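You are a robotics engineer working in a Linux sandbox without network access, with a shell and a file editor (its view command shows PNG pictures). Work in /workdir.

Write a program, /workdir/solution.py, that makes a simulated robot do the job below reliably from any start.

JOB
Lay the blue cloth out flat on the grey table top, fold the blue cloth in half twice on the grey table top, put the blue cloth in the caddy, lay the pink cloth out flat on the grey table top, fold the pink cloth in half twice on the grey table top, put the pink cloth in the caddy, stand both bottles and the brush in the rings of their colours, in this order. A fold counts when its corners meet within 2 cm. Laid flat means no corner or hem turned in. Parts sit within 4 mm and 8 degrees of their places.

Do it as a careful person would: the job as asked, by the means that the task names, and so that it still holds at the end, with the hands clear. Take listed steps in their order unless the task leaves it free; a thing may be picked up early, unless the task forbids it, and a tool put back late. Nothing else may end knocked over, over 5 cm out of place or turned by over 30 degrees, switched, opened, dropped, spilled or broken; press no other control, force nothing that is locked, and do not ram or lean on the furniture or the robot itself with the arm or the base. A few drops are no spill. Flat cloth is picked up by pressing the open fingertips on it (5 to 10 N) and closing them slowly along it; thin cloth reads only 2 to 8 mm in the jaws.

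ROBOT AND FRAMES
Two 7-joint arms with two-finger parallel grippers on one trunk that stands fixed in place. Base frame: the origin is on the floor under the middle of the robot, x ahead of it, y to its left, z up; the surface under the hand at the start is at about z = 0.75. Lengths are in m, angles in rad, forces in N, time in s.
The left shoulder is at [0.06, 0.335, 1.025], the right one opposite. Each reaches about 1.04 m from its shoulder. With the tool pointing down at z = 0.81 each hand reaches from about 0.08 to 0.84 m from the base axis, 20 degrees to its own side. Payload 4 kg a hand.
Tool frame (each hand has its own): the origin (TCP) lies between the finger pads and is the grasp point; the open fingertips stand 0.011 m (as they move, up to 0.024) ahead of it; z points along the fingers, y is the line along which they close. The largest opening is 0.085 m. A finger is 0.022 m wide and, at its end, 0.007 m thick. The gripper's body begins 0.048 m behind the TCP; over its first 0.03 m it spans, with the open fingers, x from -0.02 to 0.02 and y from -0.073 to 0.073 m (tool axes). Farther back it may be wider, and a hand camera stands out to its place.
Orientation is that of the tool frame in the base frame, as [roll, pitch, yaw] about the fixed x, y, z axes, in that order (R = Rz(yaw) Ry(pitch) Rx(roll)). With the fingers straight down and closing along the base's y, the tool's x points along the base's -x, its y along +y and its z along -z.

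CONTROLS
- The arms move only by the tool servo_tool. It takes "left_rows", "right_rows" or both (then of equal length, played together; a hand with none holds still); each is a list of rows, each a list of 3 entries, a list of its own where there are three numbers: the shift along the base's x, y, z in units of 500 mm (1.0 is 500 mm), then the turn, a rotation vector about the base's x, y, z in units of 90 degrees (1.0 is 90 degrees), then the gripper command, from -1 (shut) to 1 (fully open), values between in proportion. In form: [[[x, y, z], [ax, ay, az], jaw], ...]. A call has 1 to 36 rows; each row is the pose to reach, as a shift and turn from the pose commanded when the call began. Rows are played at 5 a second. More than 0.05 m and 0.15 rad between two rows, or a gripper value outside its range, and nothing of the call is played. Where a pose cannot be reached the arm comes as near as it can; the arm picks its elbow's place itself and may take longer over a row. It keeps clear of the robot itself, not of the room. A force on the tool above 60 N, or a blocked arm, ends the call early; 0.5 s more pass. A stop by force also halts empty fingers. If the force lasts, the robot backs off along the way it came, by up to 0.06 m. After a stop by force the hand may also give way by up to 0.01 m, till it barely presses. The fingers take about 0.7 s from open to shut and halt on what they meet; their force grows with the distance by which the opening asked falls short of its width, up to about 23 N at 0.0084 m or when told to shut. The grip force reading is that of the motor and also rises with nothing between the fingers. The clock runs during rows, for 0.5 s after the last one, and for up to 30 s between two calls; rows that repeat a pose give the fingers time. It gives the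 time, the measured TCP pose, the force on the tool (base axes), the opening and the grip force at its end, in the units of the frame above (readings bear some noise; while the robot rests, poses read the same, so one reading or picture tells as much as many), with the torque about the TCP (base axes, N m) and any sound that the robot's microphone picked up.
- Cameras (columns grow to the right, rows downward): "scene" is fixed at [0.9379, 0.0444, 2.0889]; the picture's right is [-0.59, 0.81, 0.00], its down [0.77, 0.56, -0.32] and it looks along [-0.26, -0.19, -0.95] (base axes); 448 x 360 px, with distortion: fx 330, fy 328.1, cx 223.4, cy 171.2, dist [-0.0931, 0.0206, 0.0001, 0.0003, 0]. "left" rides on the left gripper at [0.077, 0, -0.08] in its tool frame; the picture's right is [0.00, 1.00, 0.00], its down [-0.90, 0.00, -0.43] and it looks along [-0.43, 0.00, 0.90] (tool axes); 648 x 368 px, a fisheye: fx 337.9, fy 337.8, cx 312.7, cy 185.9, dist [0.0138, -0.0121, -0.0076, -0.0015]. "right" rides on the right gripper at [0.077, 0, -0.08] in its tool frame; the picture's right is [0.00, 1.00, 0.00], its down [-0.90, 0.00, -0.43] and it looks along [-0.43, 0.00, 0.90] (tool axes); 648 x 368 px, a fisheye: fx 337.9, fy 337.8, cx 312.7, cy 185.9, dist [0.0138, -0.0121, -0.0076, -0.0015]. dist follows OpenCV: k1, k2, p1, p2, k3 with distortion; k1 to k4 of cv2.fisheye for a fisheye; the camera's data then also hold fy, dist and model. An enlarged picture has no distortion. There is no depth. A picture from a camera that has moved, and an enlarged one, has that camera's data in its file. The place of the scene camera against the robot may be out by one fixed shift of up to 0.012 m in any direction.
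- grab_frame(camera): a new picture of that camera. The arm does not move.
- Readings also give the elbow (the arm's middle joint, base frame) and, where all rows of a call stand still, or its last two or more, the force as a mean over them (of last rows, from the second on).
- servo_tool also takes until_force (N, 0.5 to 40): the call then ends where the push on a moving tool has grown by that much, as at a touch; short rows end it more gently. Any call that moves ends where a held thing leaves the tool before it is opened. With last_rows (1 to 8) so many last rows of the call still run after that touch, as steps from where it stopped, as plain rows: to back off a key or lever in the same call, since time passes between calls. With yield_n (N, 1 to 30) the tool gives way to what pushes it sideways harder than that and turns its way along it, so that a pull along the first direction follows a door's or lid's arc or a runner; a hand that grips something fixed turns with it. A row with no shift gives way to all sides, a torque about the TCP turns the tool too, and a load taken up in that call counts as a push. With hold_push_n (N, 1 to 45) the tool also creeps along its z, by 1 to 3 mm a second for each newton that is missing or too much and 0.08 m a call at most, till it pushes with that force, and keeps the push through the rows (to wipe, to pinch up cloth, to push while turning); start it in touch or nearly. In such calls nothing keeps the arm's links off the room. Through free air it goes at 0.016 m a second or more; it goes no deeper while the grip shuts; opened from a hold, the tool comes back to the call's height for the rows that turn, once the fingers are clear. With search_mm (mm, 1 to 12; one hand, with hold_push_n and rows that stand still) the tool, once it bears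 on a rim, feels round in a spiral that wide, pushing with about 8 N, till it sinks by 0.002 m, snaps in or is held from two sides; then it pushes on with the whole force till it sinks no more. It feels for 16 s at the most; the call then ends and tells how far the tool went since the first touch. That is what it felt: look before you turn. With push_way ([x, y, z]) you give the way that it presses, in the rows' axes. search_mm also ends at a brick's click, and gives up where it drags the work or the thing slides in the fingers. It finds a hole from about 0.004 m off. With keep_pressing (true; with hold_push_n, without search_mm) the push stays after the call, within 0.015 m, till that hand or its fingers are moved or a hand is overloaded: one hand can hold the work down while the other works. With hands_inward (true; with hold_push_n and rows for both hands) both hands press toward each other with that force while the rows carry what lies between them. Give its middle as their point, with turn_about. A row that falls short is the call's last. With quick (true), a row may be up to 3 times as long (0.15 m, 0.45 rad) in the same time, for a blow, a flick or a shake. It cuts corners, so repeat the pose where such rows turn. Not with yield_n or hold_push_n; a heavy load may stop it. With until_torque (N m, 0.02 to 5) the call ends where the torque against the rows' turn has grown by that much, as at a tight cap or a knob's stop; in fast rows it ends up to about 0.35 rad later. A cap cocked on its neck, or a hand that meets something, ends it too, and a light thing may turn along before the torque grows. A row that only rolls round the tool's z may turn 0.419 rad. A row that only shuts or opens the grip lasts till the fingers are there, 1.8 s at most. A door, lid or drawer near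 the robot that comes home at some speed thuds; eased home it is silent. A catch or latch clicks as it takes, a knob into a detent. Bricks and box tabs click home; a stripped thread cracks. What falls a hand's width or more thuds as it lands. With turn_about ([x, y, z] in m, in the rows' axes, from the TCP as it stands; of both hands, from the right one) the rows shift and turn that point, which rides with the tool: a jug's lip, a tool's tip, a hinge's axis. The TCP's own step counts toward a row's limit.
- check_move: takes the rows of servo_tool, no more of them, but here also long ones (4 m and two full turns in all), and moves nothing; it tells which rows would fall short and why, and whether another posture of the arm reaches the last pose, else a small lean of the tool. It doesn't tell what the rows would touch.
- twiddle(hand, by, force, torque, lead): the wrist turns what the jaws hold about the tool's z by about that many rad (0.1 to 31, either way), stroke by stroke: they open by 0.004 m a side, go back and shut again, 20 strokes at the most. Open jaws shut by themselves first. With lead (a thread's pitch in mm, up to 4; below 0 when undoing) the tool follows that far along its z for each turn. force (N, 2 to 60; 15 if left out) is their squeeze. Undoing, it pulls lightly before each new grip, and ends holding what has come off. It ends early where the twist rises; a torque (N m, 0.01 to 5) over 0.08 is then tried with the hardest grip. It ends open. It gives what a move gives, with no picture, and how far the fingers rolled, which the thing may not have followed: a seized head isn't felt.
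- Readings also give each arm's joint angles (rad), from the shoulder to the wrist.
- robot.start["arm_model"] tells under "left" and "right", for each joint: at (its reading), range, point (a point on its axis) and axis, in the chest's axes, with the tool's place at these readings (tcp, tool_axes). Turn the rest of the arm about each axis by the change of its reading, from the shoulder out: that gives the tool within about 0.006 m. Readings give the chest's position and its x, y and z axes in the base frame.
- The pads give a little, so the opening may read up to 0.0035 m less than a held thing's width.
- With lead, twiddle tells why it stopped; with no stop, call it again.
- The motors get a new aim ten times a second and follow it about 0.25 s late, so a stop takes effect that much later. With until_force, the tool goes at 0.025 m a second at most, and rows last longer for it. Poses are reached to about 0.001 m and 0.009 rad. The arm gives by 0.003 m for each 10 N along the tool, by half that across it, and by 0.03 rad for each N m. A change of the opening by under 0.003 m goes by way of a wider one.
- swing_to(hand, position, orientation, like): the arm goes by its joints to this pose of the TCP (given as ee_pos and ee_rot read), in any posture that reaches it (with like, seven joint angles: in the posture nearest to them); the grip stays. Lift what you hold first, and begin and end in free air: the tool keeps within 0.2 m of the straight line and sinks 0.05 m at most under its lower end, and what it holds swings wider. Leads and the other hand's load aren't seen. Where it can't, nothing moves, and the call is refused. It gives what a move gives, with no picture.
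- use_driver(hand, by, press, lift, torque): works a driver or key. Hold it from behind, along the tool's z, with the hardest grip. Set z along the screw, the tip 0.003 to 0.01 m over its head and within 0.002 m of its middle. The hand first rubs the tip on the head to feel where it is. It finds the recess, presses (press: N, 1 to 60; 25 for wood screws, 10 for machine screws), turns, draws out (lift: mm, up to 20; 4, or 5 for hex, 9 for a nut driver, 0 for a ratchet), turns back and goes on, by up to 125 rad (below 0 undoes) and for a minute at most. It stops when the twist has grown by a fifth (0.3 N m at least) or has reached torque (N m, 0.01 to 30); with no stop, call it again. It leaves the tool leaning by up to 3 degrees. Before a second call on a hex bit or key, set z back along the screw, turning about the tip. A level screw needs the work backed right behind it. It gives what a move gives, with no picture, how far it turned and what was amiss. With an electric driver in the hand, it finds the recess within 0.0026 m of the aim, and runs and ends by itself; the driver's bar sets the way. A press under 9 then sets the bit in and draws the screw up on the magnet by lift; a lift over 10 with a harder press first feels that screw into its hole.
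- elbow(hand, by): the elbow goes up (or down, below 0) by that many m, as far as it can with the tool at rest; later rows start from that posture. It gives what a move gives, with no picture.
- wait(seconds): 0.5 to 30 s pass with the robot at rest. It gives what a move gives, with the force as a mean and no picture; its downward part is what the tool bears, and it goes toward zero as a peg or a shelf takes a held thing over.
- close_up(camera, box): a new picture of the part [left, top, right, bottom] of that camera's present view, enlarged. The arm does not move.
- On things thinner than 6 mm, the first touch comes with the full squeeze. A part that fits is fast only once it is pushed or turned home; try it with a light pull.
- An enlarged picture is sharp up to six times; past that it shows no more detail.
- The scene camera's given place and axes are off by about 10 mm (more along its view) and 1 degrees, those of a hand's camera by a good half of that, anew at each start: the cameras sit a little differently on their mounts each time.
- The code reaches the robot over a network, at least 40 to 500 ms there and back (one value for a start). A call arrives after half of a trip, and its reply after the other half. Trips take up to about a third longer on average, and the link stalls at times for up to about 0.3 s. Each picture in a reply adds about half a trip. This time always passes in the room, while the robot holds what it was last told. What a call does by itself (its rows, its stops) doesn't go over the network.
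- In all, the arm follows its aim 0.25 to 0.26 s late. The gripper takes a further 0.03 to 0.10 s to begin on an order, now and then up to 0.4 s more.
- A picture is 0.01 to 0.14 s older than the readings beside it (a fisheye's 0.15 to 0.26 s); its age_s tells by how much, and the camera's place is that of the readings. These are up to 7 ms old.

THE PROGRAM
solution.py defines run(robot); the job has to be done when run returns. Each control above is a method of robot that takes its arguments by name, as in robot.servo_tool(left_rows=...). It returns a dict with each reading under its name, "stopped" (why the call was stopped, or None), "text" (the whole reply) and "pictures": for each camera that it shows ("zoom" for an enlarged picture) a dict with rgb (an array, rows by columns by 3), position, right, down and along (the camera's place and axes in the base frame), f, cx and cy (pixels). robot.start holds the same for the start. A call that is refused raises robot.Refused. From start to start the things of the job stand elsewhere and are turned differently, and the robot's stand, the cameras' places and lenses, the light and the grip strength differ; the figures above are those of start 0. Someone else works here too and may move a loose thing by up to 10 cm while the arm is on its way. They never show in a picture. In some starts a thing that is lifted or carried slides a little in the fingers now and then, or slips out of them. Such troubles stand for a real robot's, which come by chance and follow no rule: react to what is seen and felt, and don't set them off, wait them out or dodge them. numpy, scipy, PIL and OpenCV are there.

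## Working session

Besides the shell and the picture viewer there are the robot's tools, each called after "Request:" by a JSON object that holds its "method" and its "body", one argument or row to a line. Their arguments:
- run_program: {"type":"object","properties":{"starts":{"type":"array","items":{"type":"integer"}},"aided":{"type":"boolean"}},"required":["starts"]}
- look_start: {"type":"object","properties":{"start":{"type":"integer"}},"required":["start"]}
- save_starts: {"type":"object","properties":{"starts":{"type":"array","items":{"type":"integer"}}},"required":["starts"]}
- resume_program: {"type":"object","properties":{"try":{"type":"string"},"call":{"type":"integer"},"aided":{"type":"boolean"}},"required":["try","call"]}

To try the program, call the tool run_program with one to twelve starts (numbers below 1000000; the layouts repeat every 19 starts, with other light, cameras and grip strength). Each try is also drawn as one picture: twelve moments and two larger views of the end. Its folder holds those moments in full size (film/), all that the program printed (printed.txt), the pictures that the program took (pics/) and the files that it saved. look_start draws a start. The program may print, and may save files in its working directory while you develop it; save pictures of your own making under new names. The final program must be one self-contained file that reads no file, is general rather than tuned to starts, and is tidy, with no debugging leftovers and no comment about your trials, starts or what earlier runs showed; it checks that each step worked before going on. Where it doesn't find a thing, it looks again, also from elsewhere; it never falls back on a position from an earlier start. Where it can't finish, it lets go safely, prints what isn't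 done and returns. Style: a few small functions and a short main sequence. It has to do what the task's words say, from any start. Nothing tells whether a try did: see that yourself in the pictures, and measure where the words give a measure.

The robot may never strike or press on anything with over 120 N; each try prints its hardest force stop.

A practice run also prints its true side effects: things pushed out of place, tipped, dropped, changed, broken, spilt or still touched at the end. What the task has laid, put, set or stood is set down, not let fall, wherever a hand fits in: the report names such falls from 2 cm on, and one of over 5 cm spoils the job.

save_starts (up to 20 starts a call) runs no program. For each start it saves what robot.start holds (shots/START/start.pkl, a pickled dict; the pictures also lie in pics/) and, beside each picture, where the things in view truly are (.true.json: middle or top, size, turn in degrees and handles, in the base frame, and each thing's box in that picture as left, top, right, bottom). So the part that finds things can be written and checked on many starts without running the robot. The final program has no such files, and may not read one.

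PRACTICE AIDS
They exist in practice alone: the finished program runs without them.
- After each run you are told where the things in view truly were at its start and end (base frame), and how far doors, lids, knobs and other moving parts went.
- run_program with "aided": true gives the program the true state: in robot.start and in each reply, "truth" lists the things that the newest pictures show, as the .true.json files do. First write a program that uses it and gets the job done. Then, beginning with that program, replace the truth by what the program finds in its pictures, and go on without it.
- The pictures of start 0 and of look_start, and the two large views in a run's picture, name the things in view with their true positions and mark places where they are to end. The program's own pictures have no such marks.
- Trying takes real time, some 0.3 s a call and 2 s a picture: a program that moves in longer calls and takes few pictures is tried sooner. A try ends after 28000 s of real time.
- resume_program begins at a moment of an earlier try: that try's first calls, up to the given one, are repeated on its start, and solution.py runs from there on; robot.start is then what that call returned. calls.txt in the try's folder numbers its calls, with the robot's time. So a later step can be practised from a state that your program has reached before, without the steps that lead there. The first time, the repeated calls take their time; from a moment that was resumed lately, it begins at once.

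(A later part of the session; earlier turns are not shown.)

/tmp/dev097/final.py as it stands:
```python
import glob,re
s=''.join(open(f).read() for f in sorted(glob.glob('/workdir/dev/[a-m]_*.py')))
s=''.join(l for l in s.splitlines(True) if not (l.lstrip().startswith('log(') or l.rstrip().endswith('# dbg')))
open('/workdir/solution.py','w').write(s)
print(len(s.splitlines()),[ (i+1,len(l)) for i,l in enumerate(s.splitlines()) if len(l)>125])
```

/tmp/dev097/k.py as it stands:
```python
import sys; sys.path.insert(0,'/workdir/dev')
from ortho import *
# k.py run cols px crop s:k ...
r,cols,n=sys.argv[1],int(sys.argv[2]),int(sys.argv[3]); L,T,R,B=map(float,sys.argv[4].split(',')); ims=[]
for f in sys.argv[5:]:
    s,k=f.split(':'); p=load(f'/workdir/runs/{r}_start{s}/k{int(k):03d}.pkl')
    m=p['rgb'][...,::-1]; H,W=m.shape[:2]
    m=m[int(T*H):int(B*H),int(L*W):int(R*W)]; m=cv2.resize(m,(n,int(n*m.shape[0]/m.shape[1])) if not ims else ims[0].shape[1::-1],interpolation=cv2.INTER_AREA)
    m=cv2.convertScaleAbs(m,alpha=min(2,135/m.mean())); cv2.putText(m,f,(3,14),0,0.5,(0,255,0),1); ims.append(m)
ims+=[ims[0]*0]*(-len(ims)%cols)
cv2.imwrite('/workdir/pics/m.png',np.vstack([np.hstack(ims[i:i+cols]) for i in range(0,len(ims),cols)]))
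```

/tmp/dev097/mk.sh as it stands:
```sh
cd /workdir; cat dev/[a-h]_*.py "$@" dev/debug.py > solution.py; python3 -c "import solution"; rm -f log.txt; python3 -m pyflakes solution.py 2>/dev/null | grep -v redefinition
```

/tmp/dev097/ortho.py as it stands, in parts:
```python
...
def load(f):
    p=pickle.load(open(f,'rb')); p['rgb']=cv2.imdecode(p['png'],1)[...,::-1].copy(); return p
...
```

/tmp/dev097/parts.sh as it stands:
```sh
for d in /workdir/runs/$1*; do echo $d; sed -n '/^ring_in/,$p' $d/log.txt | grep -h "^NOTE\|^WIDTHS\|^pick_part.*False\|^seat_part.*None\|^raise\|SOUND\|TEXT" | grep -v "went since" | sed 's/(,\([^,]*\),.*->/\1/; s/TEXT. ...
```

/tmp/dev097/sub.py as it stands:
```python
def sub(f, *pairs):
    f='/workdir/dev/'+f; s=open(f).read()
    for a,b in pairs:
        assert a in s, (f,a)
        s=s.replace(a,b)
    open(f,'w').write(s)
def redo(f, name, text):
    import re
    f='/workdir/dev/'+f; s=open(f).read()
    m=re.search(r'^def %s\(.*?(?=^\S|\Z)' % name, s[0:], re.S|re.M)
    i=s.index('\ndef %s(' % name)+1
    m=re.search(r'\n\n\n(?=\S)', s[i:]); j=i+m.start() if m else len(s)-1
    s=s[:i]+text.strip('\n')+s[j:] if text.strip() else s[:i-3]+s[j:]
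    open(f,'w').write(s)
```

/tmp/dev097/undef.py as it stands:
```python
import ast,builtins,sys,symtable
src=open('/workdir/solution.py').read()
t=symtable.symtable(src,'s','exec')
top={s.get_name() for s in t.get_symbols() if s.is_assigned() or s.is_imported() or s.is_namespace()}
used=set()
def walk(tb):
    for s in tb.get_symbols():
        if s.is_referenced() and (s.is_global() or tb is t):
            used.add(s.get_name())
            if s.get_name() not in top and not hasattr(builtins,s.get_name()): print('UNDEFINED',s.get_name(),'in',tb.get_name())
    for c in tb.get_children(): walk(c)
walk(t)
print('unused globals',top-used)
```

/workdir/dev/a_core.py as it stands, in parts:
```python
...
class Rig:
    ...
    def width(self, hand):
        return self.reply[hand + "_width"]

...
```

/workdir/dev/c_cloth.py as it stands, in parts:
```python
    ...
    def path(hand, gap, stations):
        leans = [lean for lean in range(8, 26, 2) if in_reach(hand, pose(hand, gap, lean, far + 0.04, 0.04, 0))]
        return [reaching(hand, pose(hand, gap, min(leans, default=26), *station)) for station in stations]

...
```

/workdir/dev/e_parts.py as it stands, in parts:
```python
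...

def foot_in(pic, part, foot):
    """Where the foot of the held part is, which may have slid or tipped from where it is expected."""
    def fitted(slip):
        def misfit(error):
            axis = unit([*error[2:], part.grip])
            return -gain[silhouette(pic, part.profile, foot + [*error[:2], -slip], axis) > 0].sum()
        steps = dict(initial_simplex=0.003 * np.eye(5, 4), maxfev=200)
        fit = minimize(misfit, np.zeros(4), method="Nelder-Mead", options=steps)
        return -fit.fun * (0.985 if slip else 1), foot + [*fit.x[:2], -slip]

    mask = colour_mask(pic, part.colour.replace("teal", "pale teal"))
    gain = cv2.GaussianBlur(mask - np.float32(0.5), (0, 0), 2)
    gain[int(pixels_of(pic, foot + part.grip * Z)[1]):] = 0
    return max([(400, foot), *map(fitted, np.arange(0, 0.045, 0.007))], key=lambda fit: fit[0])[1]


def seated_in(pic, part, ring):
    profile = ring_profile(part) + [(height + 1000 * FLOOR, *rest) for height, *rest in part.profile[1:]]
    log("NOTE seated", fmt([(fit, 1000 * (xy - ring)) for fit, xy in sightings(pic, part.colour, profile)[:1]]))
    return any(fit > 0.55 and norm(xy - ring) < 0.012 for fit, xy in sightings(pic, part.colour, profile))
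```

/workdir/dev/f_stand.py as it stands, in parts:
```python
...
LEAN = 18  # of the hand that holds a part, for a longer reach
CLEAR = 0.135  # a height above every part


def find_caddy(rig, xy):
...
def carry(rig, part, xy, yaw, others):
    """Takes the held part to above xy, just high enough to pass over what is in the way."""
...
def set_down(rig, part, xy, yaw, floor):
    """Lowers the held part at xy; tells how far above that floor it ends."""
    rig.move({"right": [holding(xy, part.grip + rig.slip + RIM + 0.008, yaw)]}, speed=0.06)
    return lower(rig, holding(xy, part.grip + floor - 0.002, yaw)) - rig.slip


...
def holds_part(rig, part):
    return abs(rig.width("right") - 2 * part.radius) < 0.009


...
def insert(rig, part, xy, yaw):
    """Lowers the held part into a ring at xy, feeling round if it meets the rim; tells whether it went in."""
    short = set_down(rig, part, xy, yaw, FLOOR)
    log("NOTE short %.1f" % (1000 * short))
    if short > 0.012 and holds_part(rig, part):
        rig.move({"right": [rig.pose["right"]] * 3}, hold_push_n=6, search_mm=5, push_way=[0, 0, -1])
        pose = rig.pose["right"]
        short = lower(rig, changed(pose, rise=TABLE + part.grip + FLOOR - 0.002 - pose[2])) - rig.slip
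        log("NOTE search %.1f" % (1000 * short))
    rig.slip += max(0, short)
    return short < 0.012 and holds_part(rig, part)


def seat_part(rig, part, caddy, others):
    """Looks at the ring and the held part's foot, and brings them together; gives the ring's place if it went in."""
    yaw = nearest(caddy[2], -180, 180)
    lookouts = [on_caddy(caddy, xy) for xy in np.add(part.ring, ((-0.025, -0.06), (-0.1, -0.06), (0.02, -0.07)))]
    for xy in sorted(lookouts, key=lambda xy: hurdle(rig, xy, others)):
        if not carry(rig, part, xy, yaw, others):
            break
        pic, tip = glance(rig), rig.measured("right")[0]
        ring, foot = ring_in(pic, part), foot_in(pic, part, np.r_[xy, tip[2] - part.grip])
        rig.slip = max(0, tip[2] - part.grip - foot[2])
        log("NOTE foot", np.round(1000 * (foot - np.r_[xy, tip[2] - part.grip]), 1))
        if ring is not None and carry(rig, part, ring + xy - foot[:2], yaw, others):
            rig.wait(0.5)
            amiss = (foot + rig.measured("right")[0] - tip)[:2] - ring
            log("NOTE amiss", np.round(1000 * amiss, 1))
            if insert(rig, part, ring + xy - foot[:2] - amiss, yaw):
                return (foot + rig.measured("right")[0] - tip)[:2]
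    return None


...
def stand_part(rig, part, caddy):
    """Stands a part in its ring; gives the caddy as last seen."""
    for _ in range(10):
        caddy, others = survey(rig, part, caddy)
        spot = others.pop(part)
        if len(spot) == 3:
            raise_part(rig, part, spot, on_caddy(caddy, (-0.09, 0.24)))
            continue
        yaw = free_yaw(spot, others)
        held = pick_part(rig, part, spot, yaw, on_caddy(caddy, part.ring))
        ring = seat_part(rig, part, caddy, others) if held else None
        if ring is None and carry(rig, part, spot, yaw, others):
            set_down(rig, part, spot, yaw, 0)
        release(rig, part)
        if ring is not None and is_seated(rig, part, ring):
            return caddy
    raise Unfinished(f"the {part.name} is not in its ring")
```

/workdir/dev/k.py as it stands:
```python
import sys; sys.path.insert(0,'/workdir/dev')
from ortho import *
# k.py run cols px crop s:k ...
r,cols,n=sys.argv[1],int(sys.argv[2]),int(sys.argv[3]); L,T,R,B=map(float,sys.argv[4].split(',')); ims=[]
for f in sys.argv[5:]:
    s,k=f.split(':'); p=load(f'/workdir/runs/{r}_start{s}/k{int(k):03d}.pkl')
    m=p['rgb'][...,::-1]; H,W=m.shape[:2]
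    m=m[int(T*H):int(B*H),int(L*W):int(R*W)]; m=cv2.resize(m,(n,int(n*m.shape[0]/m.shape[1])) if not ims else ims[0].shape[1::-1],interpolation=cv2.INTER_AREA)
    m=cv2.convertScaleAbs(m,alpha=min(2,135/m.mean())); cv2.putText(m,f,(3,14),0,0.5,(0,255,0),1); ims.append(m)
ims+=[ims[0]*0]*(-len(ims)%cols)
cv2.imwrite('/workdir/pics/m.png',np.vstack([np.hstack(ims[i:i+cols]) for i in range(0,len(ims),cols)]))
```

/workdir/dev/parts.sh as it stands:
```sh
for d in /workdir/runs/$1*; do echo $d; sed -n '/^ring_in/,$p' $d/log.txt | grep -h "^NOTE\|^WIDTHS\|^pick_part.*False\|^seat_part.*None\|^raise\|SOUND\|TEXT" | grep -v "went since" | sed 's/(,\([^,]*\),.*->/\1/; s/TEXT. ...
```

```bash
cd /workdir; python3 dev/k.py 100 3 560 0,0,1,1 100:12 100:13 100:14 100:35 100:39 100:41; python3 - <<'E'
import sys; sys.path.insert(0,'/workdir/dev')
from ortho import load
for k in (11,12,13,35,38,39,40,41):
    p=load(f'/workdir/runs/100_start100/k{k:03d}.pkl'); print(k,p['by'],[(t['centre'],t['tilt'],t['foot_top_z']) for t in p['truth'] or [] if 'polish' in t['name']])
E
```

```text
11 ['glance', 'pick_part', 'g'] [([0.559, -0.424, 0.795], 0, [0.75, 0.84])]
12 ['glance', 'seat_part', 'g'] [([0.575, -0.389, 0.839], 1, [0.793, 0.884])]
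13 ['view', '<genexpr>', 'is_seated'] [([0.582, -0.329, 0.813], 26, [0.765, 0.862])]
35 ['view', 'outlooks', 'survey'] [([0.579, -0.332, 0.812], 31, [0.766, 0.859])]
38 ['view', 'outlooks', 'survey'] [([0.579, -0.332, 0.812], 31, [0.766, 0.859])]
39 ['glance', 'pick_part', 'g'] [([0.579, -0.332, 0.812], 31, [0.766, 0.859])]
40 ['glance', 'seat_part', 'g'] [([0.565, -0.395, 0.863], 34, [0.816, 0.91])]
41 ['view', '<genexpr>', 'is_seated'] [([0.562, -0.326, 0.797], 90, [0.78, 0.814])]
```

View /workdir/pics/m.png

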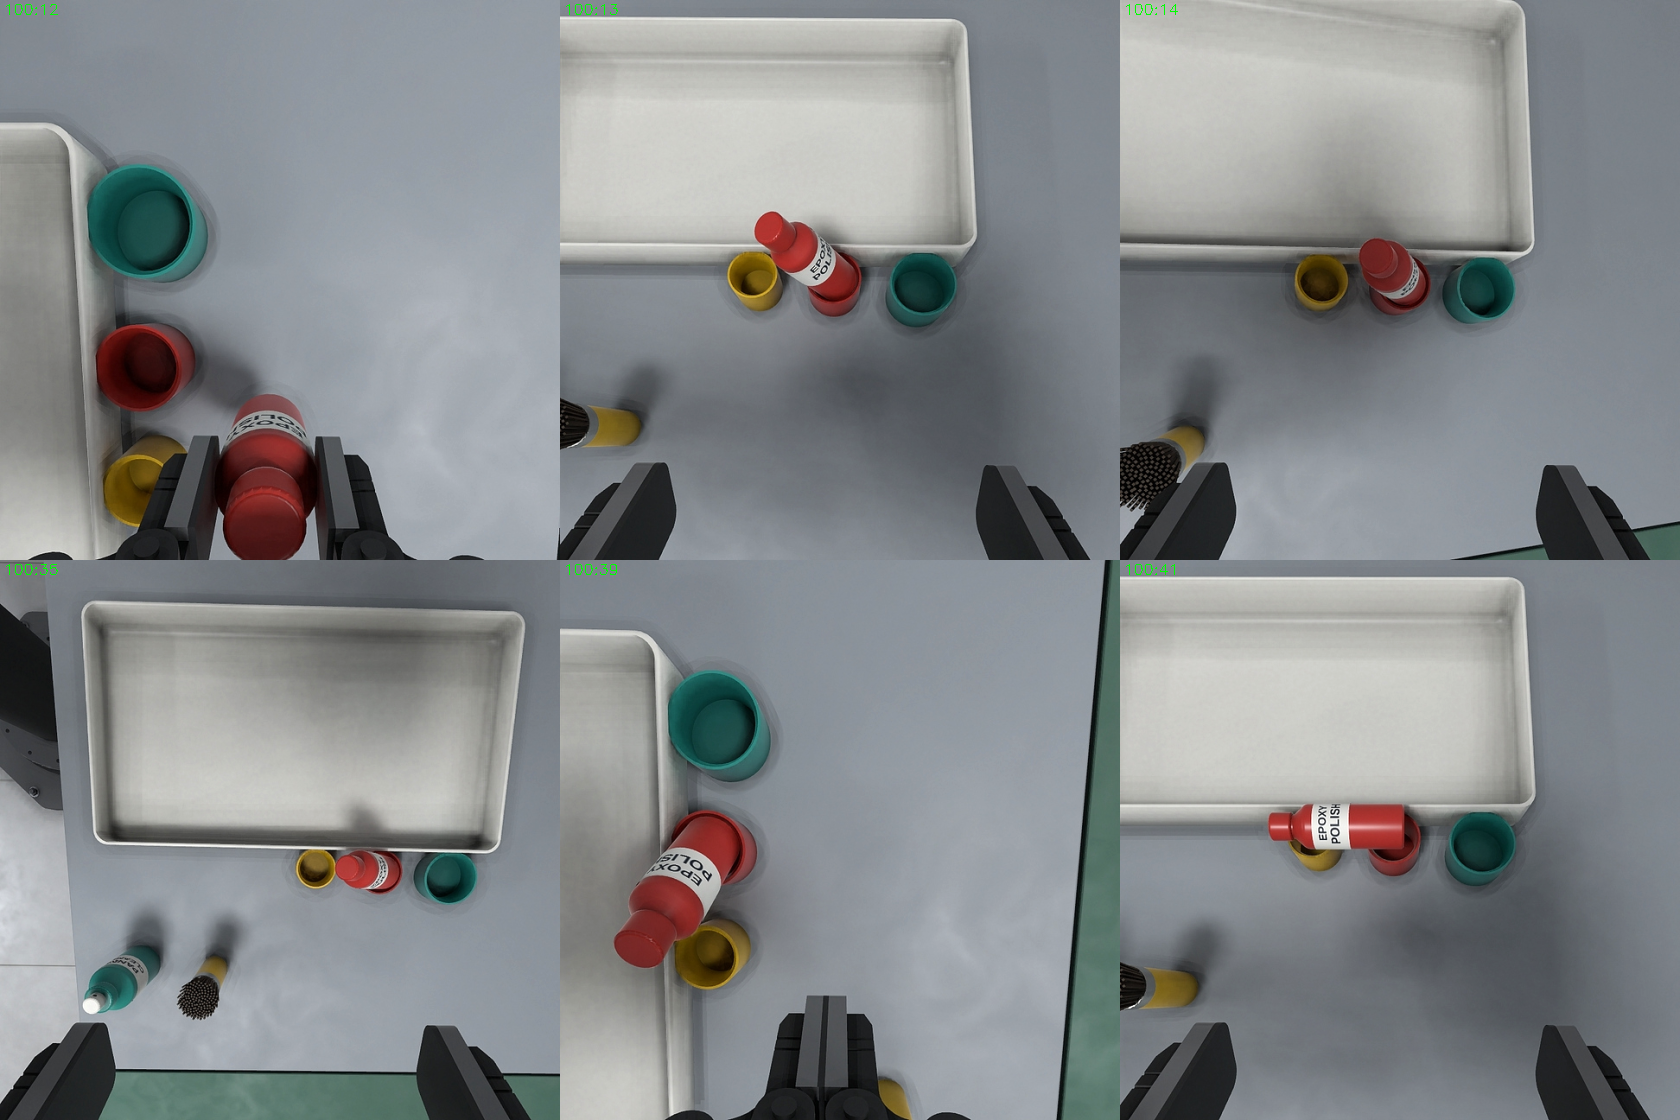

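```bash
cd /workdir/dev; python3 - <<'E'
from sub import *
sub('e_parts.py',('def foot_in(pic, part, foot):','def foot_in(pic, part, foot, most_slip):'),('np.arange(0, 0.045, 0.007)','np.arange(0, most_slip, 0.007)'),('return any(fit > 0.55 and','return any(fit > 0.68 and'))
sub('f_stand.py',
 ('CLEAR = 0.135  # a height above every part\n','CLEAR = 0.135  # a height above every part\nSLACK = 0.019  # a part that stops less than this above the floor of its ring is past the rim\n'),
 ('yaw)) - rig.slip\n','yaw))\n'),
 ('if short > 0.012 and holds_part','if short > SLACK and holds_part'),
 ('pose[2])) - rig.slip\n','pose[2]))\n'),
 ('rig.slip += max(0, short)\n    return short < 0.012','rig.slip = max(rig.slip, short)\n    return short < SLACK'),
 ('def seat_part(rig, part, caddy, others):','def seat_part(rig, part, caddy, others, most_slip):'),
 ('np.r_[xy, tip[2] - part.grip])\n        rig.slip','np.r_[xy, tip[2] - part.grip], most_slip)\n        rig.slip'),
 ('        if ring is not None and carry(rig, part, ring +','        if rig.slip > SLACK:\n            break\n        if ring is not None and carry(rig, part, ring +'),
 ('    for _ in range(10):\n        caddy, others','    for attempt in range(10):\n        caddy, others'),
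 ('seat_part(rig, part, caddy, others) if held','seat_part(rig, part, caddy, others, SLACK if attempt % 2 else part.grip) if held'),
 ('    return abs(rig.width("right") - 2 * part.radius) < 0.009','    return 0.014 < rig.width("right") < 2 * part.radius + 0.009'))
E
cd ..; sh dev/mk.sh dev/x_parts.py; sed -n '/^def release/,/^def pick_part/p;/^def insert/,/^def lay_part/p' dev/f_stand.py
```

```text
def release(rig, part):
    """Opens the fingers gently and draws them back, along their length if they lean far."""
    pose = changed(rig.pose["right"], opening=2 * part.radius + 0.02)
    back = np.r_[behind(pose, 0.05 * (norm(pose[4:6]) > 40)), pose[3:]]
    stations = [pose, pose, back, reaching("right", changed(back, rise=max(0.01, TABLE + CLEAR - back[2])))]
    rig.move({"right": [changed(pose, opening=2 * part.radius)] * int(holds_part(rig, part)) + stations}, speed=0.1)


def pick_part(rig, part, xy, yaw, ring):
def insert(rig, part, xy, yaw):
    """Lowers the held part into a ring at xy, feeling round if it meets the rim; tells whether it went in."""
    short = set_down(rig, part, xy, yaw, FLOOR)
    log("NOTE short %.1f" % (1000 * short))
    if short > SLACK and holds_part(rig, part):
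        rig.move({"right": [rig.pose["right"]] * 3}, hold_push_n=6, search_mm=5, push_way=[0, 0, -1])
        pose = rig.pose["right"]
        short = lower(rig, changed(pose, rise=TABLE + part.grip + FLOOR - 0.002 - pose[2]))
        log("NOTE search %.1f" % (1000 * short))
    rig.slip = max(rig.slip, short)
    return short < SLACK and holds_part(rig, part)


def seat_part(rig, part, caddy, others, most_slip):
    """Looks at the ring and the held part's foot, and brings them together; gives the ring's place if it went in."""
    yaw = nearest(caddy[2], -180, 180)
    lookouts = [on_caddy(caddy, xy) for xy in np.add(part.ring, ((-0.025, -0.06), (-0.1, -0.06), (0.02, -0.07)))]
    for xy in sorted(lookouts, key=lambda xy: hurdle(rig, xy, others)):
        if not carry(rig, part, xy, yaw, others):
            break
        pic, tip = glance(rig), rig.measured("right")[0]
        ring, foot = ring_in(pic, part), foot_in(pic, part, np.r_[xy, tip[2] - part.grip], most_slip)
        rig.slip = max(0, tip[2] - part.grip - foot[2])
        log("NOTE foot", np.round(1000 * (foot - np.r_[xy, tip[2] - part.grip]), 1))
        if rig.slip > SLACK:
            break
        if ring is not None and carry(rig, part, ring + xy - foot[:2], yaw, others):
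            rig.wait(0.5)
            amiss = (foot + rig.measured("right")[0] - tip)[:2] - ring
            log("NOTE amiss", np.round(1000 * amiss, 1))
            if insert(rig, part, ring + xy - foot[:2] - amiss, yaw):
                return (foot + rig.measured("right")[0] - tip)[:2]
    return None


def lay_part(rig, part, spot, xy, yaw):
```

Request:
{"method": "run_program", "body": {
  "starts": [100,106,107,108,109,110,111,112,113,116],
  "aided": true
}}

```text
start 100: the program ran to its end; ended at 251 s after 141 calls; force stops 0; side effects: none; picture: runs/101_start100/film.png
truly, at the start (base frame, m): blue cloth middle [0.425, 0.339, 0.772], its own corners [[0.422, 0.344, 0.751], [0.38, 0.24, 0.751], [0.364, 0.307, 0.775], [0.488, 0.397, 0.751]], 26% lying open; grey table top top [0.7, 0.05, 0.75], turned 90.0 degrees; caddy top [0.522, -0.215, 0.754], turned -90.0 degrees; pink cloth middle [0.648, 0.31, 0.765], its own corners [[0.597, 0.371, 0.751], [0.613, 0.289, 0.751], [0.729, 0.199, 0.751], [0.736, 0.334, 0.757]], 29% lying open; spray bottle middle [0.369, -0.431, 0.81], turned 168.0 degrees; polish bottle middle [0.559, -0.424, 0.795], turned 92.0 degrees; dusting brush middle [0.443, -0.436, 0.798], turned -8.0 degrees; panel caddy middle [0.522, -0.238, 0.77], turned -90.0 degrees
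truly, at the end (base frame, m): blue cloth middle [0.497, 0.376, 0.765], its own corners [[0.597, 0.373, 0.765], [0.508, 0.331, 0.756], [0.456, 0.335, 0.775], [0.548, 0.395, 0.756]], 23% lying open; grey table top top [0.7, 0.05, 0.75], turned 90.0 degrees; caddy top [0.522, -0.215, 0.754], turned -90.0 degrees; pink cloth middle [0.648, 0.311, 0.764], its own corners [[0.597, 0.371, 0.751], [0.613, 0.289, 0.751], [0.729, 0.199, 0.751], [0.736, 0.335, 0.757]], 29% lying open; spray bottle middle [0.663, -0.332, 0.814], turned 148.0 degrees; polish bottle middle [0.598, -0.329, 0.799], turned 92.0 degrees; dusting brush middle [0.541, -0.327, 0.802], turned 31.0 degrees; panel caddy middle [0.522, -0.238, 0.77], turned -90.0 degrees

start 106: the program ran to its end; ended at 161 s after 103 calls; force stops 0; side effects: none; picture: runs/101_start106/film.png
truly, at the start (base frame, m): blue cloth middle [0.436, 0.144, 0.766], its own corners [[0.45, 0.117, 0.751], [0.409, 0.06, 0.751], [0.415, 0.149, 0.78], [0.508, 0.253, 0.751]], 31% lying open; grey table top top [0.7, -0.1, 0.75], turned 90.0 degrees; caddy top [0.522, -0.365, 0.754], turned -90.0 degrees; pink cloth middle [0.685, 0.169, 0.765], its own corners [[0.606, 0.187, 0.751], [0.673, 0.145, 0.751], [0.807, 0.158, 0.751], [0.749, 0.232, 0.756]], 26% lying open; spray bottle middle [0.375, -0.606, 0.81], turned 175.0 degrees; polish bottle middle [0.55, -0.559, 0.795], turned 77.0 degrees; dusting brush middle [0.482, -0.604, 0.798], turned -145.0 degrees
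truly, at the end (base frame, m): blue cloth middle [0.476, 0.032, 0.764], its own corners [[0.512, 0.007, 0.751], [0.423, -0.076, 0.751], [0.555, 0.009, 0.751], [0.49, 0.183, 0.751]], 35% lying open; grey table top top [0.7, -0.1, 0.75], turned 90.0 degrees; caddy top [0.522, -0.365, 0.754], turned -90.0 degrees; pink cloth middle [0.685, 0.169, 0.765], its own corners [[0.606, 0.187, 0.751], [0.673, 0.145, 0.751], [0.807, 0.158, 0.751], [0.749, 0.232, 0.756]], 26% lying open; spray bottle middle [0.663, -0.482, 0.814], turned 175.0 degrees; polish bottle middle [0.599, -0.479, 0.799], turned 177.0 degrees; dusting brush middle [0.54, -0.478, 0.802], turned -145.0 degrees; panel caddy middle [0.522, -0.388, 0.77], turned -90.0 degrees

start 107: the program ran to its end; ended at 197 s after 104 calls; force stops 0; side effects: none; picture: runs/101_start107/film.png
truly, at the start (base frame, m): blue cloth middle [0.494, 0.225, 0.766], its own corners [[0.466, 0.212, 0.751], [0.455, 0.112, 0.751], [0.448, 0.202, 0.794], [0.558, 0.312, 0.751]], 32% lying open; grey table top top [0.75, -0.05, 0.75], turned 90.0 degrees; caddy top [0.572, -0.315, 0.754], turned -90.0 degrees; pink cloth middle [0.708, 0.279, 0.768], its own corners [[0.647, 0.353, 0.751], [0.68, 0.269, 0.751], [0.81, 0.208, 0.751], [0.798, 0.308, 0.764]], 24% lying open; spray bottle middle [0.559, -0.604, 0.81], turned 22.0 degrees; polish bottle middle [0.469, -0.5, 0.795], turned -107.0 degrees; dusting brush middle [0.648, -0.564, 0.798], turned -93.0 degrees; panel caddy middle [0.572, -0.338, 0.77], turned -90.0 degrees
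truly, at the end (base frame, m): blue cloth middle [0.499, 0.043, 0.763], its own corners [[0.527, -0.022, 0.76], [0.449, -0.048, 0.751], [0.608, 0.046, 0.751], [0.54, 0.145, 0.758]], 39% lying open; grey table top top [0.75, -0.05, 0.75], turned 90.0 degrees; caddy top [0.571, -0.315, 0.754], turned -90.0 degrees; pink cloth middle [0.708, 0.279, 0.768], its own corners [[0.647, 0.353, 0.751], [0.68, 0.269, 0.751], [0.81, 0.208, 0.751], [0.798, 0.308, 0.764]], 24% lying open; spray bottle middle [0.712, -0.433, 0.814], turned 22.0 degrees; polish bottle middle [0.646, -0.43, 0.799], turned -106.0 degrees; dusting brush middle [0.589, -0.428, 0.802], turned -93.0 degrees; panel caddy middle [0.571, -0.338, 0.77], turned -90.0 degrees

start 108: the program ran to its end; ended at 177 s after 105 calls; force stops 0; side effects: none; picture: runs/101_start108/film.png
truly, at the start (base frame, m): blue cloth middle [0.476, 0.299, 0.767], its own corners [[0.493, 0.292, 0.751], [0.496, 0.231, 0.761], [0.484, 0.321, 0.793], [0.534, 0.401, 0.751]], 30% lying open; grey table top top [0.75, -0.05, 0.75], turned 90.0 degrees; caddy top [0.572, -0.315, 0.754], turned -90.0 degrees; pink cloth middle [0.689, 0.229, 0.768], its own corners [[0.626, 0.284, 0.751], [0.633, 0.202, 0.751], [0.796, 0.16, 0.751], [0.787, 0.243, 0.755]], 24% lying open; spray bottle middle [0.544, -0.591, 0.81], turned 100.0 degrees; polish bottle middle [0.68, -0.577, 0.795], turned -113.0 degrees; dusting brush middle [0.589, -0.516, 0.798], turned 131.0 degrees; panel caddy middle [0.572, -0.338, 0.77], turned -90.0 degrees
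truly, at the end (base frame, m): blue cloth middle [0.48, 0.038, 0.761], its own corners [[0.459, -0.016, 0.751], [0.515, -0.064, 0.751], [0.562, -0.036, 0.751], [0.499, 0.179, 0.751]], 44% lying open; grey table top top [0.75, -0.05, 0.75], turned 90.0 degrees; caddy top [0.572, -0.314, 0.754], turned -90.0 degrees; pink cloth middle [0.689, 0.229, 0.768], its own corners [[0.626, 0.284, 0.751], [0.633, 0.202, 0.751], [0.796, 0.16, 0.751], [0.787, 0.243, 0.755]], 24% lying open; spray bottle middle [0.712, -0.43, 0.814], turned 90.0 degrees; polish bottle middle [0.648, -0.426, 0.799], turned -113.0 degrees; dusting brush middle [0.589, -0.425, 0.802], turned 132.0 degrees; panel caddy middle [0.572, -0.337, 0.77], turned -90.0 degrees

start 109: the program ran to its end; ended at 239 s after 127 calls; force stops 0; side effects: none; picture: runs/101_start109/film.png
truly, at the start (base frame, m): blue cloth middle [0.448, 0.39, 0.767], its own corners [[0.468, 0.42, 0.75], [0.461, 0.337, 0.761], [0.494, 0.38, 0.771], [0.503, 0.508, 0.751]], 30% lying open; grey table top top [0.75, 0.05, 0.75], turned 90.0 degrees; caddy top [0.572, -0.215, 0.754], turned -90.0 degrees; pink cloth middle [0.718, 0.288, 0.767], its own corners [[0.654, 0.357, 0.751], [0.69, 0.27, 0.751], [0.824, 0.218, 0.751], [0.81, 0.322, 0.754]], 24% lying open; spray bottle middle [0.409, -0.465, 0.81], turned 55.0 degrees; polish bottle middle [0.475, -0.488, 0.795], turned -49.0 degrees; dusting brush middle [0.534, -0.412, 0.798], turned 164.0 degrees; panel caddy middle [0.572, -0.238, 0.77], turned -90.0 degrees
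truly, at the end (base frame, m): blue cloth middle [0.583, 0.354, 0.765], its own corners [[0.62, 0.359, 0.755], [0.657, 0.399, 0.77], [0.475, 0.317, 0.763], [0.639, 0.406, 0.751]], 23% lying open; grey table top top [0.75, 0.05, 0.75], turned 90.0 degrees; caddy top [0.568, -0.208, 0.754], turned -89.0 degrees; pink cloth middle [0.717, 0.288, 0.766], its own corners [[0.654, 0.357, 0.751], [0.69, 0.27, 0.751], [0.824, 0.218, 0.751], [0.813, 0.32, 0.754]], 24% lying open; spray bottle middle [0.709, -0.324, 0.814], turned 62.0 degrees; polish bottle middle [0.644, -0.32, 0.799], turned 62.0 degrees; dusting brush middle [0.586, -0.32, 0.802], turned 165.0 degrees; panel caddy middle [0.568, -0.231, 0.77], turned -89.0 degrees

start 110: the program ran to its end; ended at 296 s after 176 calls; force stops 0; side effects: none; picture: runs/101_start110/film.png
truly, at the start (base frame, m): blue cloth middle [0.473, 0.431, 0.766], its own corners [[0.477, 0.447, 0.751], [0.496, 0.372, 0.75], [0.45, 0.409, 0.789], [0.533, 0.511, 0.751]], 30% lying open; grey table top top [0.75, 0.05, 0.75], turned 90.0 degrees; caddy top [0.572, -0.215, 0.754], turned -90.0 degrees; pink cloth middle [0.691, 0.318, 0.768], its own corners [[0.622, 0.387, 0.751], [0.639, 0.299, 0.751], [0.805, 0.264, 0.751], [0.788, 0.32, 0.754]], 22% lying open; spray bottle middle [0.649, -0.476, 0.81], turned 154.0 degrees; polish bottle middle [0.476, -0.478, 0.795], turned -168.0 degrees; dusting brush middle [0.59, -0.4, 0.798], turned -4.0 degrees; panel caddy middle [0.572, -0.238, 0.77], turned -90.0 degrees
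truly, at the end (base frame, m): blue cloth middle [0.556, 0.306, 0.77], its own corners [[0.64, 0.304, 0.773], [0.575, 0.236, 0.751], [0.464, 0.342, 0.751], [0.553, 0.271, 0.751]], 19% lying open; grey table top top [0.75, 0.05, 0.75], turned 90.0 degrees; caddy top [0.572, -0.215, 0.754], turned -90.0 degrees; pink cloth middle [0.688, 0.319, 0.764], its own corners [[0.622, 0.387, 0.751], [0.64, 0.299, 0.751], [0.805, 0.264, 0.751], [0.787, 0.319, 0.755]], 22% lying open; spray bottle middle [0.712, -0.333, 0.814], turned -173.0 degrees; polish bottle middle [0.647, -0.328, 0.799], turned -168.0 degrees; dusting brush middle [0.591, -0.327, 0.802], turned -4.0 degrees; panel caddy middle [0.572, -0.238, 0.77], turned -90.0 degrees

start 111: the program ran to its end; ended at 254 s after 116 calls; force stops 0; side effects: none; picture: runs/101_start111/film.png
truly, at the start (base frame, m): blue cloth middle [0.509, 0.434, 0.771], its own corners [[0.515, 0.445, 0.751], [0.514, 0.364, 0.754], [0.488, 0.458, 0.79], [0.587, 0.515, 0.751]], 27% lying open; grey table top top [0.8, 0.1, 0.75], turned 90.0 degrees; caddy top [0.622, -0.165, 0.754], turned -90.0 degrees; pink cloth middle [0.743, 0.467, 0.765], its own corners [[0.669, 0.495, 0.751], [0.732, 0.446, 0.751], [0.868, 0.435, 0.751], [0.806, 0.519, 0.753]], 26% lying open; spray bottle middle [0.497, -0.365, 0.81], turned -149.0 degrees; polish bottle middle [0.756, -0.383, 0.795], turned 154.0 degrees; dusting brush middle [0.596, -0.387, 0.798], turned 62.0 degrees; panel caddy middle [0.622, -0.188, 0.77], turned -90.0 degrees
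truly, at the end (base frame, m): blue cloth middle [0.637, 0.414, 0.765], its own corners [[0.639, 0.391, 0.758], [0.531, 0.362, 0.751], [0.659, 0.365, 0.751], [0.711, 0.484, 0.804]], 31% lying open; grey table top top [0.8, 0.1, 0.75], turned 90.0 degrees; caddy top [0.622, -0.165, 0.754], turned -90.0 degrees; pink cloth middle [0.742, 0.468, 0.764], its own corners [[0.669, 0.495, 0.751], [0.732, 0.446, 0.751], [0.868, 0.434, 0.751], [0.806, 0.52, 0.753]], 27% lying open; spray bottle middle [0.761, -0.281, 0.814], turned -145.0 degrees; polish bottle middle [0.698, -0.279, 0.799], turned 153.0 degrees; dusting brush middle [0.641, -0.278, 0.802], turned 61.0 degrees; panel caddy middle [0.622, -0.188, 0.77], turned -90.0 degrees

start 112: the program ran to its end; ended at 234 s after 118 calls; force stops 0; side effects: none; picture: runs/101_start112/film.png
truly, at the start (base frame, m): blue cloth middle [0.462, 0.152, 0.769], its own corners [[0.467, 0.151, 0.751], [0.438, 0.047, 0.751], [0.422, 0.152, 0.788], [0.515, 0.243, 0.751]], 29% lying open; grey table top top [0.75, -0.1, 0.75], turned 90.0 degrees; caddy top [0.572, -0.365, 0.754], turned -90.0 degrees; pink cloth middle [0.707, 0.271, 0.764], its own corners [[0.636, 0.296, 0.751], [0.669, 0.22, 0.751], [0.824, 0.213, 0.751], [0.774, 0.331, 0.754]], 30% lying open; spray bottle middle [0.643, -0.622, 0.81], turned -48.0 degrees; polish bottle middle [0.554, -0.549, 0.795], turned 94.0 degrees; dusting brush middle [0.434, -0.61, 0.798], turned -9.0 degrees; panel caddy middle [0.572, -0.388, 0.77], turned -90.0 degrees
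truly, at the end (base frame, m): blue cloth middle [0.579, 0.204, 0.764], its own corners [[0.604, 0.144, 0.762], [0.465, 0.163, 0.76], [0.654, 0.147, 0.766], [0.66, 0.202, 0.759]], 27% lying open; grey table top top [0.75, -0.1, 0.75], turned 90.0 degrees; caddy top [0.572, -0.365, 0.754], turned -90.0 degrees; pink cloth middle [0.707, 0.271, 0.763], its own corners [[0.636, 0.296, 0.751], [0.669, 0.221, 0.751], [0.824, 0.213, 0.751], [0.774, 0.331, 0.754]], 30% lying open; spray bottle middle [0.711, -0.483, 0.814], turned -47.0 degrees; polish bottle middle [0.65, -0.479, 0.799], turned 93.0 degrees; dusting brush middle [0.589, -0.477, 0.802], turned -10.0 degrees; panel caddy middle [0.572, -0.388, 0.77], turned -90.0 degrees

start 113: the program ran to its end; ended at 229 s after 127 calls; force stops 0; side effects: none; picture: runs/101_start113/film.png
truly, at the start (base frame, m): blue cloth middle [0.449, 0.422, 0.766], its own corners [[0.446, 0.447, 0.751], [0.417, 0.35, 0.751], [0.459, 0.426, 0.779], [0.548, 0.517, 0.751]], 34% lying open; grey table top top [0.75, 0.05, 0.75], turned 90.0 degrees; caddy top [0.572, -0.215, 0.754], turned -90.0 degrees; pink cloth middle [0.681, 0.322, 0.762], its own corners [[0.615, 0.357, 0.751], [0.664, 0.296, 0.751], [0.8, 0.267, 0.751], [0.695, 0.267, 0.751]], 24% lying open; spray bottle middle [0.431, -0.434, 0.81], turned -39.0 degrees; polish bottle middle [0.537, -0.47, 0.795], turned -15.0 degrees; dusting brush middle [0.655, -0.414, 0.798], turned -16.0 degrees; panel caddy middle [0.572, -0.238, 0.77], turned -90.0 degrees
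truly, at the end (base frame, m): blue cloth middle [0.587, 0.376, 0.769], its own corners [[0.635, 0.335, 0.775], [0.49, 0.331, 0.752], [0.659, 0.311, 0.782], [0.608, 0.391, 0.754]], 29% lying open; grey table top top [0.75, 0.05, 0.75], turned 90.0 degrees; caddy top [0.573, -0.211, 0.754], turned -91.0 degrees; pink cloth middle [0.68, 0.323, 0.76], its own corners [[0.615, 0.356, 0.751], [0.663, 0.295, 0.751], [0.8, 0.267, 0.751], [0.693, 0.265, 0.751]], 24% lying open; spray bottle middle [0.711, -0.332, 0.814], turned -32.0 degrees; polish bottle middle [0.649, -0.325, 0.799], turned -17.0 degrees; dusting brush middle [0.589, -0.323, 0.802], turned -57.0 degrees; panel caddy middle [0.572, -0.234, 0.77], turned -91.0 degrees

start 116: the program ran to its end; ended at 175 s after 103 calls; force stops 0; side effects: none; picture: runs/101_start116/film.png
truly, at the start (base frame, m): blue cloth middle [0.361, 0.48, 0.768], its own corners [[0.378, 0.494, 0.751], [0.392, 0.423, 0.761], [0.373, 0.483, 0.801], [0.404, 0.559, 0.751]], 27% lying open; grey table top top [0.65, 0.1, 0.75], turned 90.0 degrees; caddy top [0.472, -0.165, 0.754], turned -90.0 degrees; pink cloth middle [0.599, 0.326, 0.767], its own corners [[0.555, 0.405, 0.751], [0.559, 0.308, 0.751], [0.698, 0.228, 0.751], [0.672, 0.368, 0.757]], 28% lying open; spray bottle middle [0.287, -0.34, 0.81], turned -95.0 degrees; polish bottle middle [0.52, -0.365, 0.795], turned 34.0 degrees; dusting brush middle [0.481, -0.429, 0.798], turned 127.0 degrees; panel caddy middle [0.472, -0.188, 0.77], turned -90.0 degrees
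truly, at the end (base frame, m): blue cloth middle [0.493, 0.195, 0.764], its own corners [[0.511, 0.145, 0.751], [0.475, 0.05, 0.751], [0.56, 0.193, 0.751], [0.51, 0.315, 0.76]], 37% lying open; grey table top top [0.65, 0.1, 0.75], turned 90.0 degrees; caddy top [0.472, -0.165, 0.754], turned -90.0 degrees; pink cloth middle [0.599, 0.326, 0.767], its own corners [[0.555, 0.405, 0.751], [0.559, 0.308, 0.751], [0.698, 0.228, 0.751], [0.672, 0.368, 0.757]], 28% lying open; spray bottle middle [0.612, -0.285, 0.814], turned -5.0 degrees; polish bottle middle [0.546, -0.279, 0.799], turned 114.0 degrees; dusting brush middle [0.489, -0.277, 0.802], turned 130.0 degrees; panel caddy middle [0.472, -0.189, 0.77], turned -90.0 degrees
```

```bash
cd /workdir; sh dev/parts.sh 101 | sed 's/amiss \[[^]]*\];//g; s/WIDTHS//g; s/, \[[^]]*\]))//g'
```

```text
/workdir/runs/101_start100
 [0.0073];knock brush; [0.0298];foot [ 1.9 -0.2  0. ];short 2.2;seated ((0.8842; [0.0378];foot [ 4.  -1.9  0. ];short 2.5;seated ((0.8332; [0.026];raise_part  yellow None; [0.0313];foot [-1.8  0.6  0. ];short 1.8;seated ((0.8710;
/workdir/runs/101_start106
 [0.0302];foot [0.5 0.6 0. ];short 2.2;seated ((0.8778; [0.0379];foot [3. 0. 0.];short 2.4;seated ((0.8119; [0.0308];foot [1.9 0.1 0. ];short 3.2;seated ((0.8978;
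/workdir/runs/101_start107
 [0.03];foot [-1.1  1.3  0. ];short 27.8;search 2.1;seated ((0.8943; [0.0378];foot [0.4 1.2 0. ];short 0.8;seated ((0.7941; [0.0318];foot [ 0.5 -0.7  0. ];short 27.0;search 2.0;seated ((0.9019;
/workdir/runs/101_start108
 [0.0296];foot [-2.   0.2  0. ];short 2.5;seated ((0.8711; [0.0381];foot [2.4 0.1 0. ];short 24.2;search 0.5;seated ((0.8034; [0.031];foot [-0.   0.3  0. ];short 1.6;seated ((0.8691;
/workdir/runs/101_start109
 [0.0019];knock spray bottle; [0.0298];foot [-0.3  0.2  0. ];short 2.1;seated ((0.8544; [0.0379];foot [-1.  -0.2  0. ];short 25.5;search 2.2;seated ((0.8245; [0.0309];foot [-0.4  0.4  0. ];short 2.2;seated ((0.8874;
/workdir/runs/101_start110
 [0.0018];knock polish bottle; [0.0296];raise_part  red None; [0.0296];     STOP in row 14 (right hand): the held thing left the tool;seat_part  red None; [0.0295];foot [-1.2  0.4  0. ];short 2.1;seated ((0.8650; [0.0375];foot [-0.3 -0.7  0. ];short 4.9;seated ((0.8483; [0.0312];foot [ 0.2 -0.9  0. ];short 2.2;seated ((0.9013;
/workdir/runs/101_start111
 [0.002];knock spray bottle; [0.0293];foot [0.5 0.3 0. ];short 1.5;seated ((0.8900; [0.0381];foot [0.2 1.5 0. ];short 1.8;seated ((0.8146; [0.0316];foot [ 0.  -0.7  0. ];short 1.5;seated ((0.8900;
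/workdir/runs/101_start112
 [0.0096];knock spray bottle; [0.0294];foot [-0.   1.4  0. ];short 28.2;search 1.9;seated ((0.8566; [0.038];foot [-0.7  1.9  0. ];short 2.3;seated ((0.8219; [0.0308];foot [1.2 0.7 0. ];short 2.7;seated ((0.8790;
/workdir/runs/101_start113
 [0.002];knock spray bottle; [0.0299];foot [1.1 0.1 0. ];short 26.5;search 1.1;seated ((0.8603; [0.0382];foot [-0.2 -0.8  0. ];foot [1.5 0.6 0. ];short 23.7;search 0.5;seated ((0.8329; [0.0315];foot [-0.  -2.5  0. ];short 2.0;seated ((0.8843;
/workdir/runs/101_start116
 [0.0294];foot [ 0.7 -0.6  0. ];short 2.6;seated ((0.8640; [0.0375];foot [-2.9 -1.   0. ];short 1.5;     TEXT right hand out of reach, approached as far as the arm can: row 8 (row 8: joint 1, 6 at its end (1 is;seated ((0.8376; [0.0312];foot [-1.  -0.8  0. ];short 11.8;seated ((0.8777;
```

```bash
cd /workdir; python3 dev/final.py; python3 dev/undef.py; wc solution.py; awk 'length>120' solution.py; grep -n "log(\|dbg\|truth" solution.py; mkdir -p dev/old/v102; cp dev/[a-m]_*.py dev/old/v102/; cp solution.py dev/old/solution_102.py; diff dev/old/v097/c_cloth.py dev/c_cloth.py; diff dev/old/v097/d_fold.py dev/d_fold.py
```

```text
1377 []
unused globals {'run'}
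 1377  8721 66690 solution.py
432:    light = np.log(cv2.remap(pic["rgb"], pixels, None, cv2.INTER_LINEAR).sum(axis=2) + 10.0)
189c189,194
<     return travel(rig, goals) or (travel(rig, {}) and travel(rig, goals))
---
>     if travel(rig, goals):
>         return True
>     travel(rig, {})
>     for hand in HANDS:
>         straighten(rig, hand)
>     return travel(rig, goals)
284c289
< def pick_cloth(rig, colour):
---
> def pick_cloth(rig, colour, chance=0.0):
286c291
<     random = np.random.default_rng(0)
---
>     random = np.random.default_rng(int(rig.reply["time"]))
293c298
<         poses = best_single(rig, colour, outline, hand, lambda: random.normal(0, 0.2 * attempt))
---
>         poses = best_single(rig, colour, outline, hand, lambda: random.normal(0, chance + 0.2 * attempt))
242c242
<             return np.array([rig.pose[h][:2] - [0.075, 0] for h in HANDS])
---
>             return np.array([rig.pose[h][:2] + [-0.022, 0.015 * SIDE[h]] for h in HANDS])
247c247,249
<     """Spreads the cloth by ever better corners, and at last by a hem, till it lies flat; gives its outline."""
---
>     """Spreads the cloth by ever better corners, and at last by a hem; gives its box once it lies flat, or None.
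> 
>     If it opens no farther, it is hung from one hand, to fall anew."""
251,252c253,255
<     random, last, hems, squared, near_misses = np.random.default_rng(int(rig.reply["time"])), [], 0, False, 0
<     for attempt in range(25):
---
>     random = np.random.default_rng(int(rig.reply["time"]))
>     last, areas, hems, squared, near_misses = [], [], 0, False, 0
>     for attempt in range(22):
257c260
<             return outline
---
>             return fit_box(outline)
259,261c262,263
<         if turn is None:
<             last, hems, squared = shake_out(rig, colour, outline, place, front, last, dice), 0, False
<         else:
---
>         areas.append(area(outline) / CLOTH ** 2)
>         if turn is not None:
264c266,272
<             last, hems, squared = [], hems + 1, square_up(rig, colour, outline, place, front)
---
>             last, areas, hems, squared = [], [], hems + 1, square_up(rig, colour, outline, place, front)
>         elif len(areas) < 4 or np.ptp(areas[-4:]) > 0.06:
>             last, hems, squared = shake_out(rig, colour, outline, place, front, last, dice), 0, False
>         else:
>             log("NOTE stuck")
>             last, areas = [], []
>             pick_cloth(rig, colour, 0.2)
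266c274
<     raise Unfinished(f"the {colour} cloth does not lie flat")
---
>     return None
370c378,380
<     box = fit_box(flatten(rig, colour, place, front))
---
>     box = flatten(rig, colour, place, front)
>     if box is None:
>         return False
```

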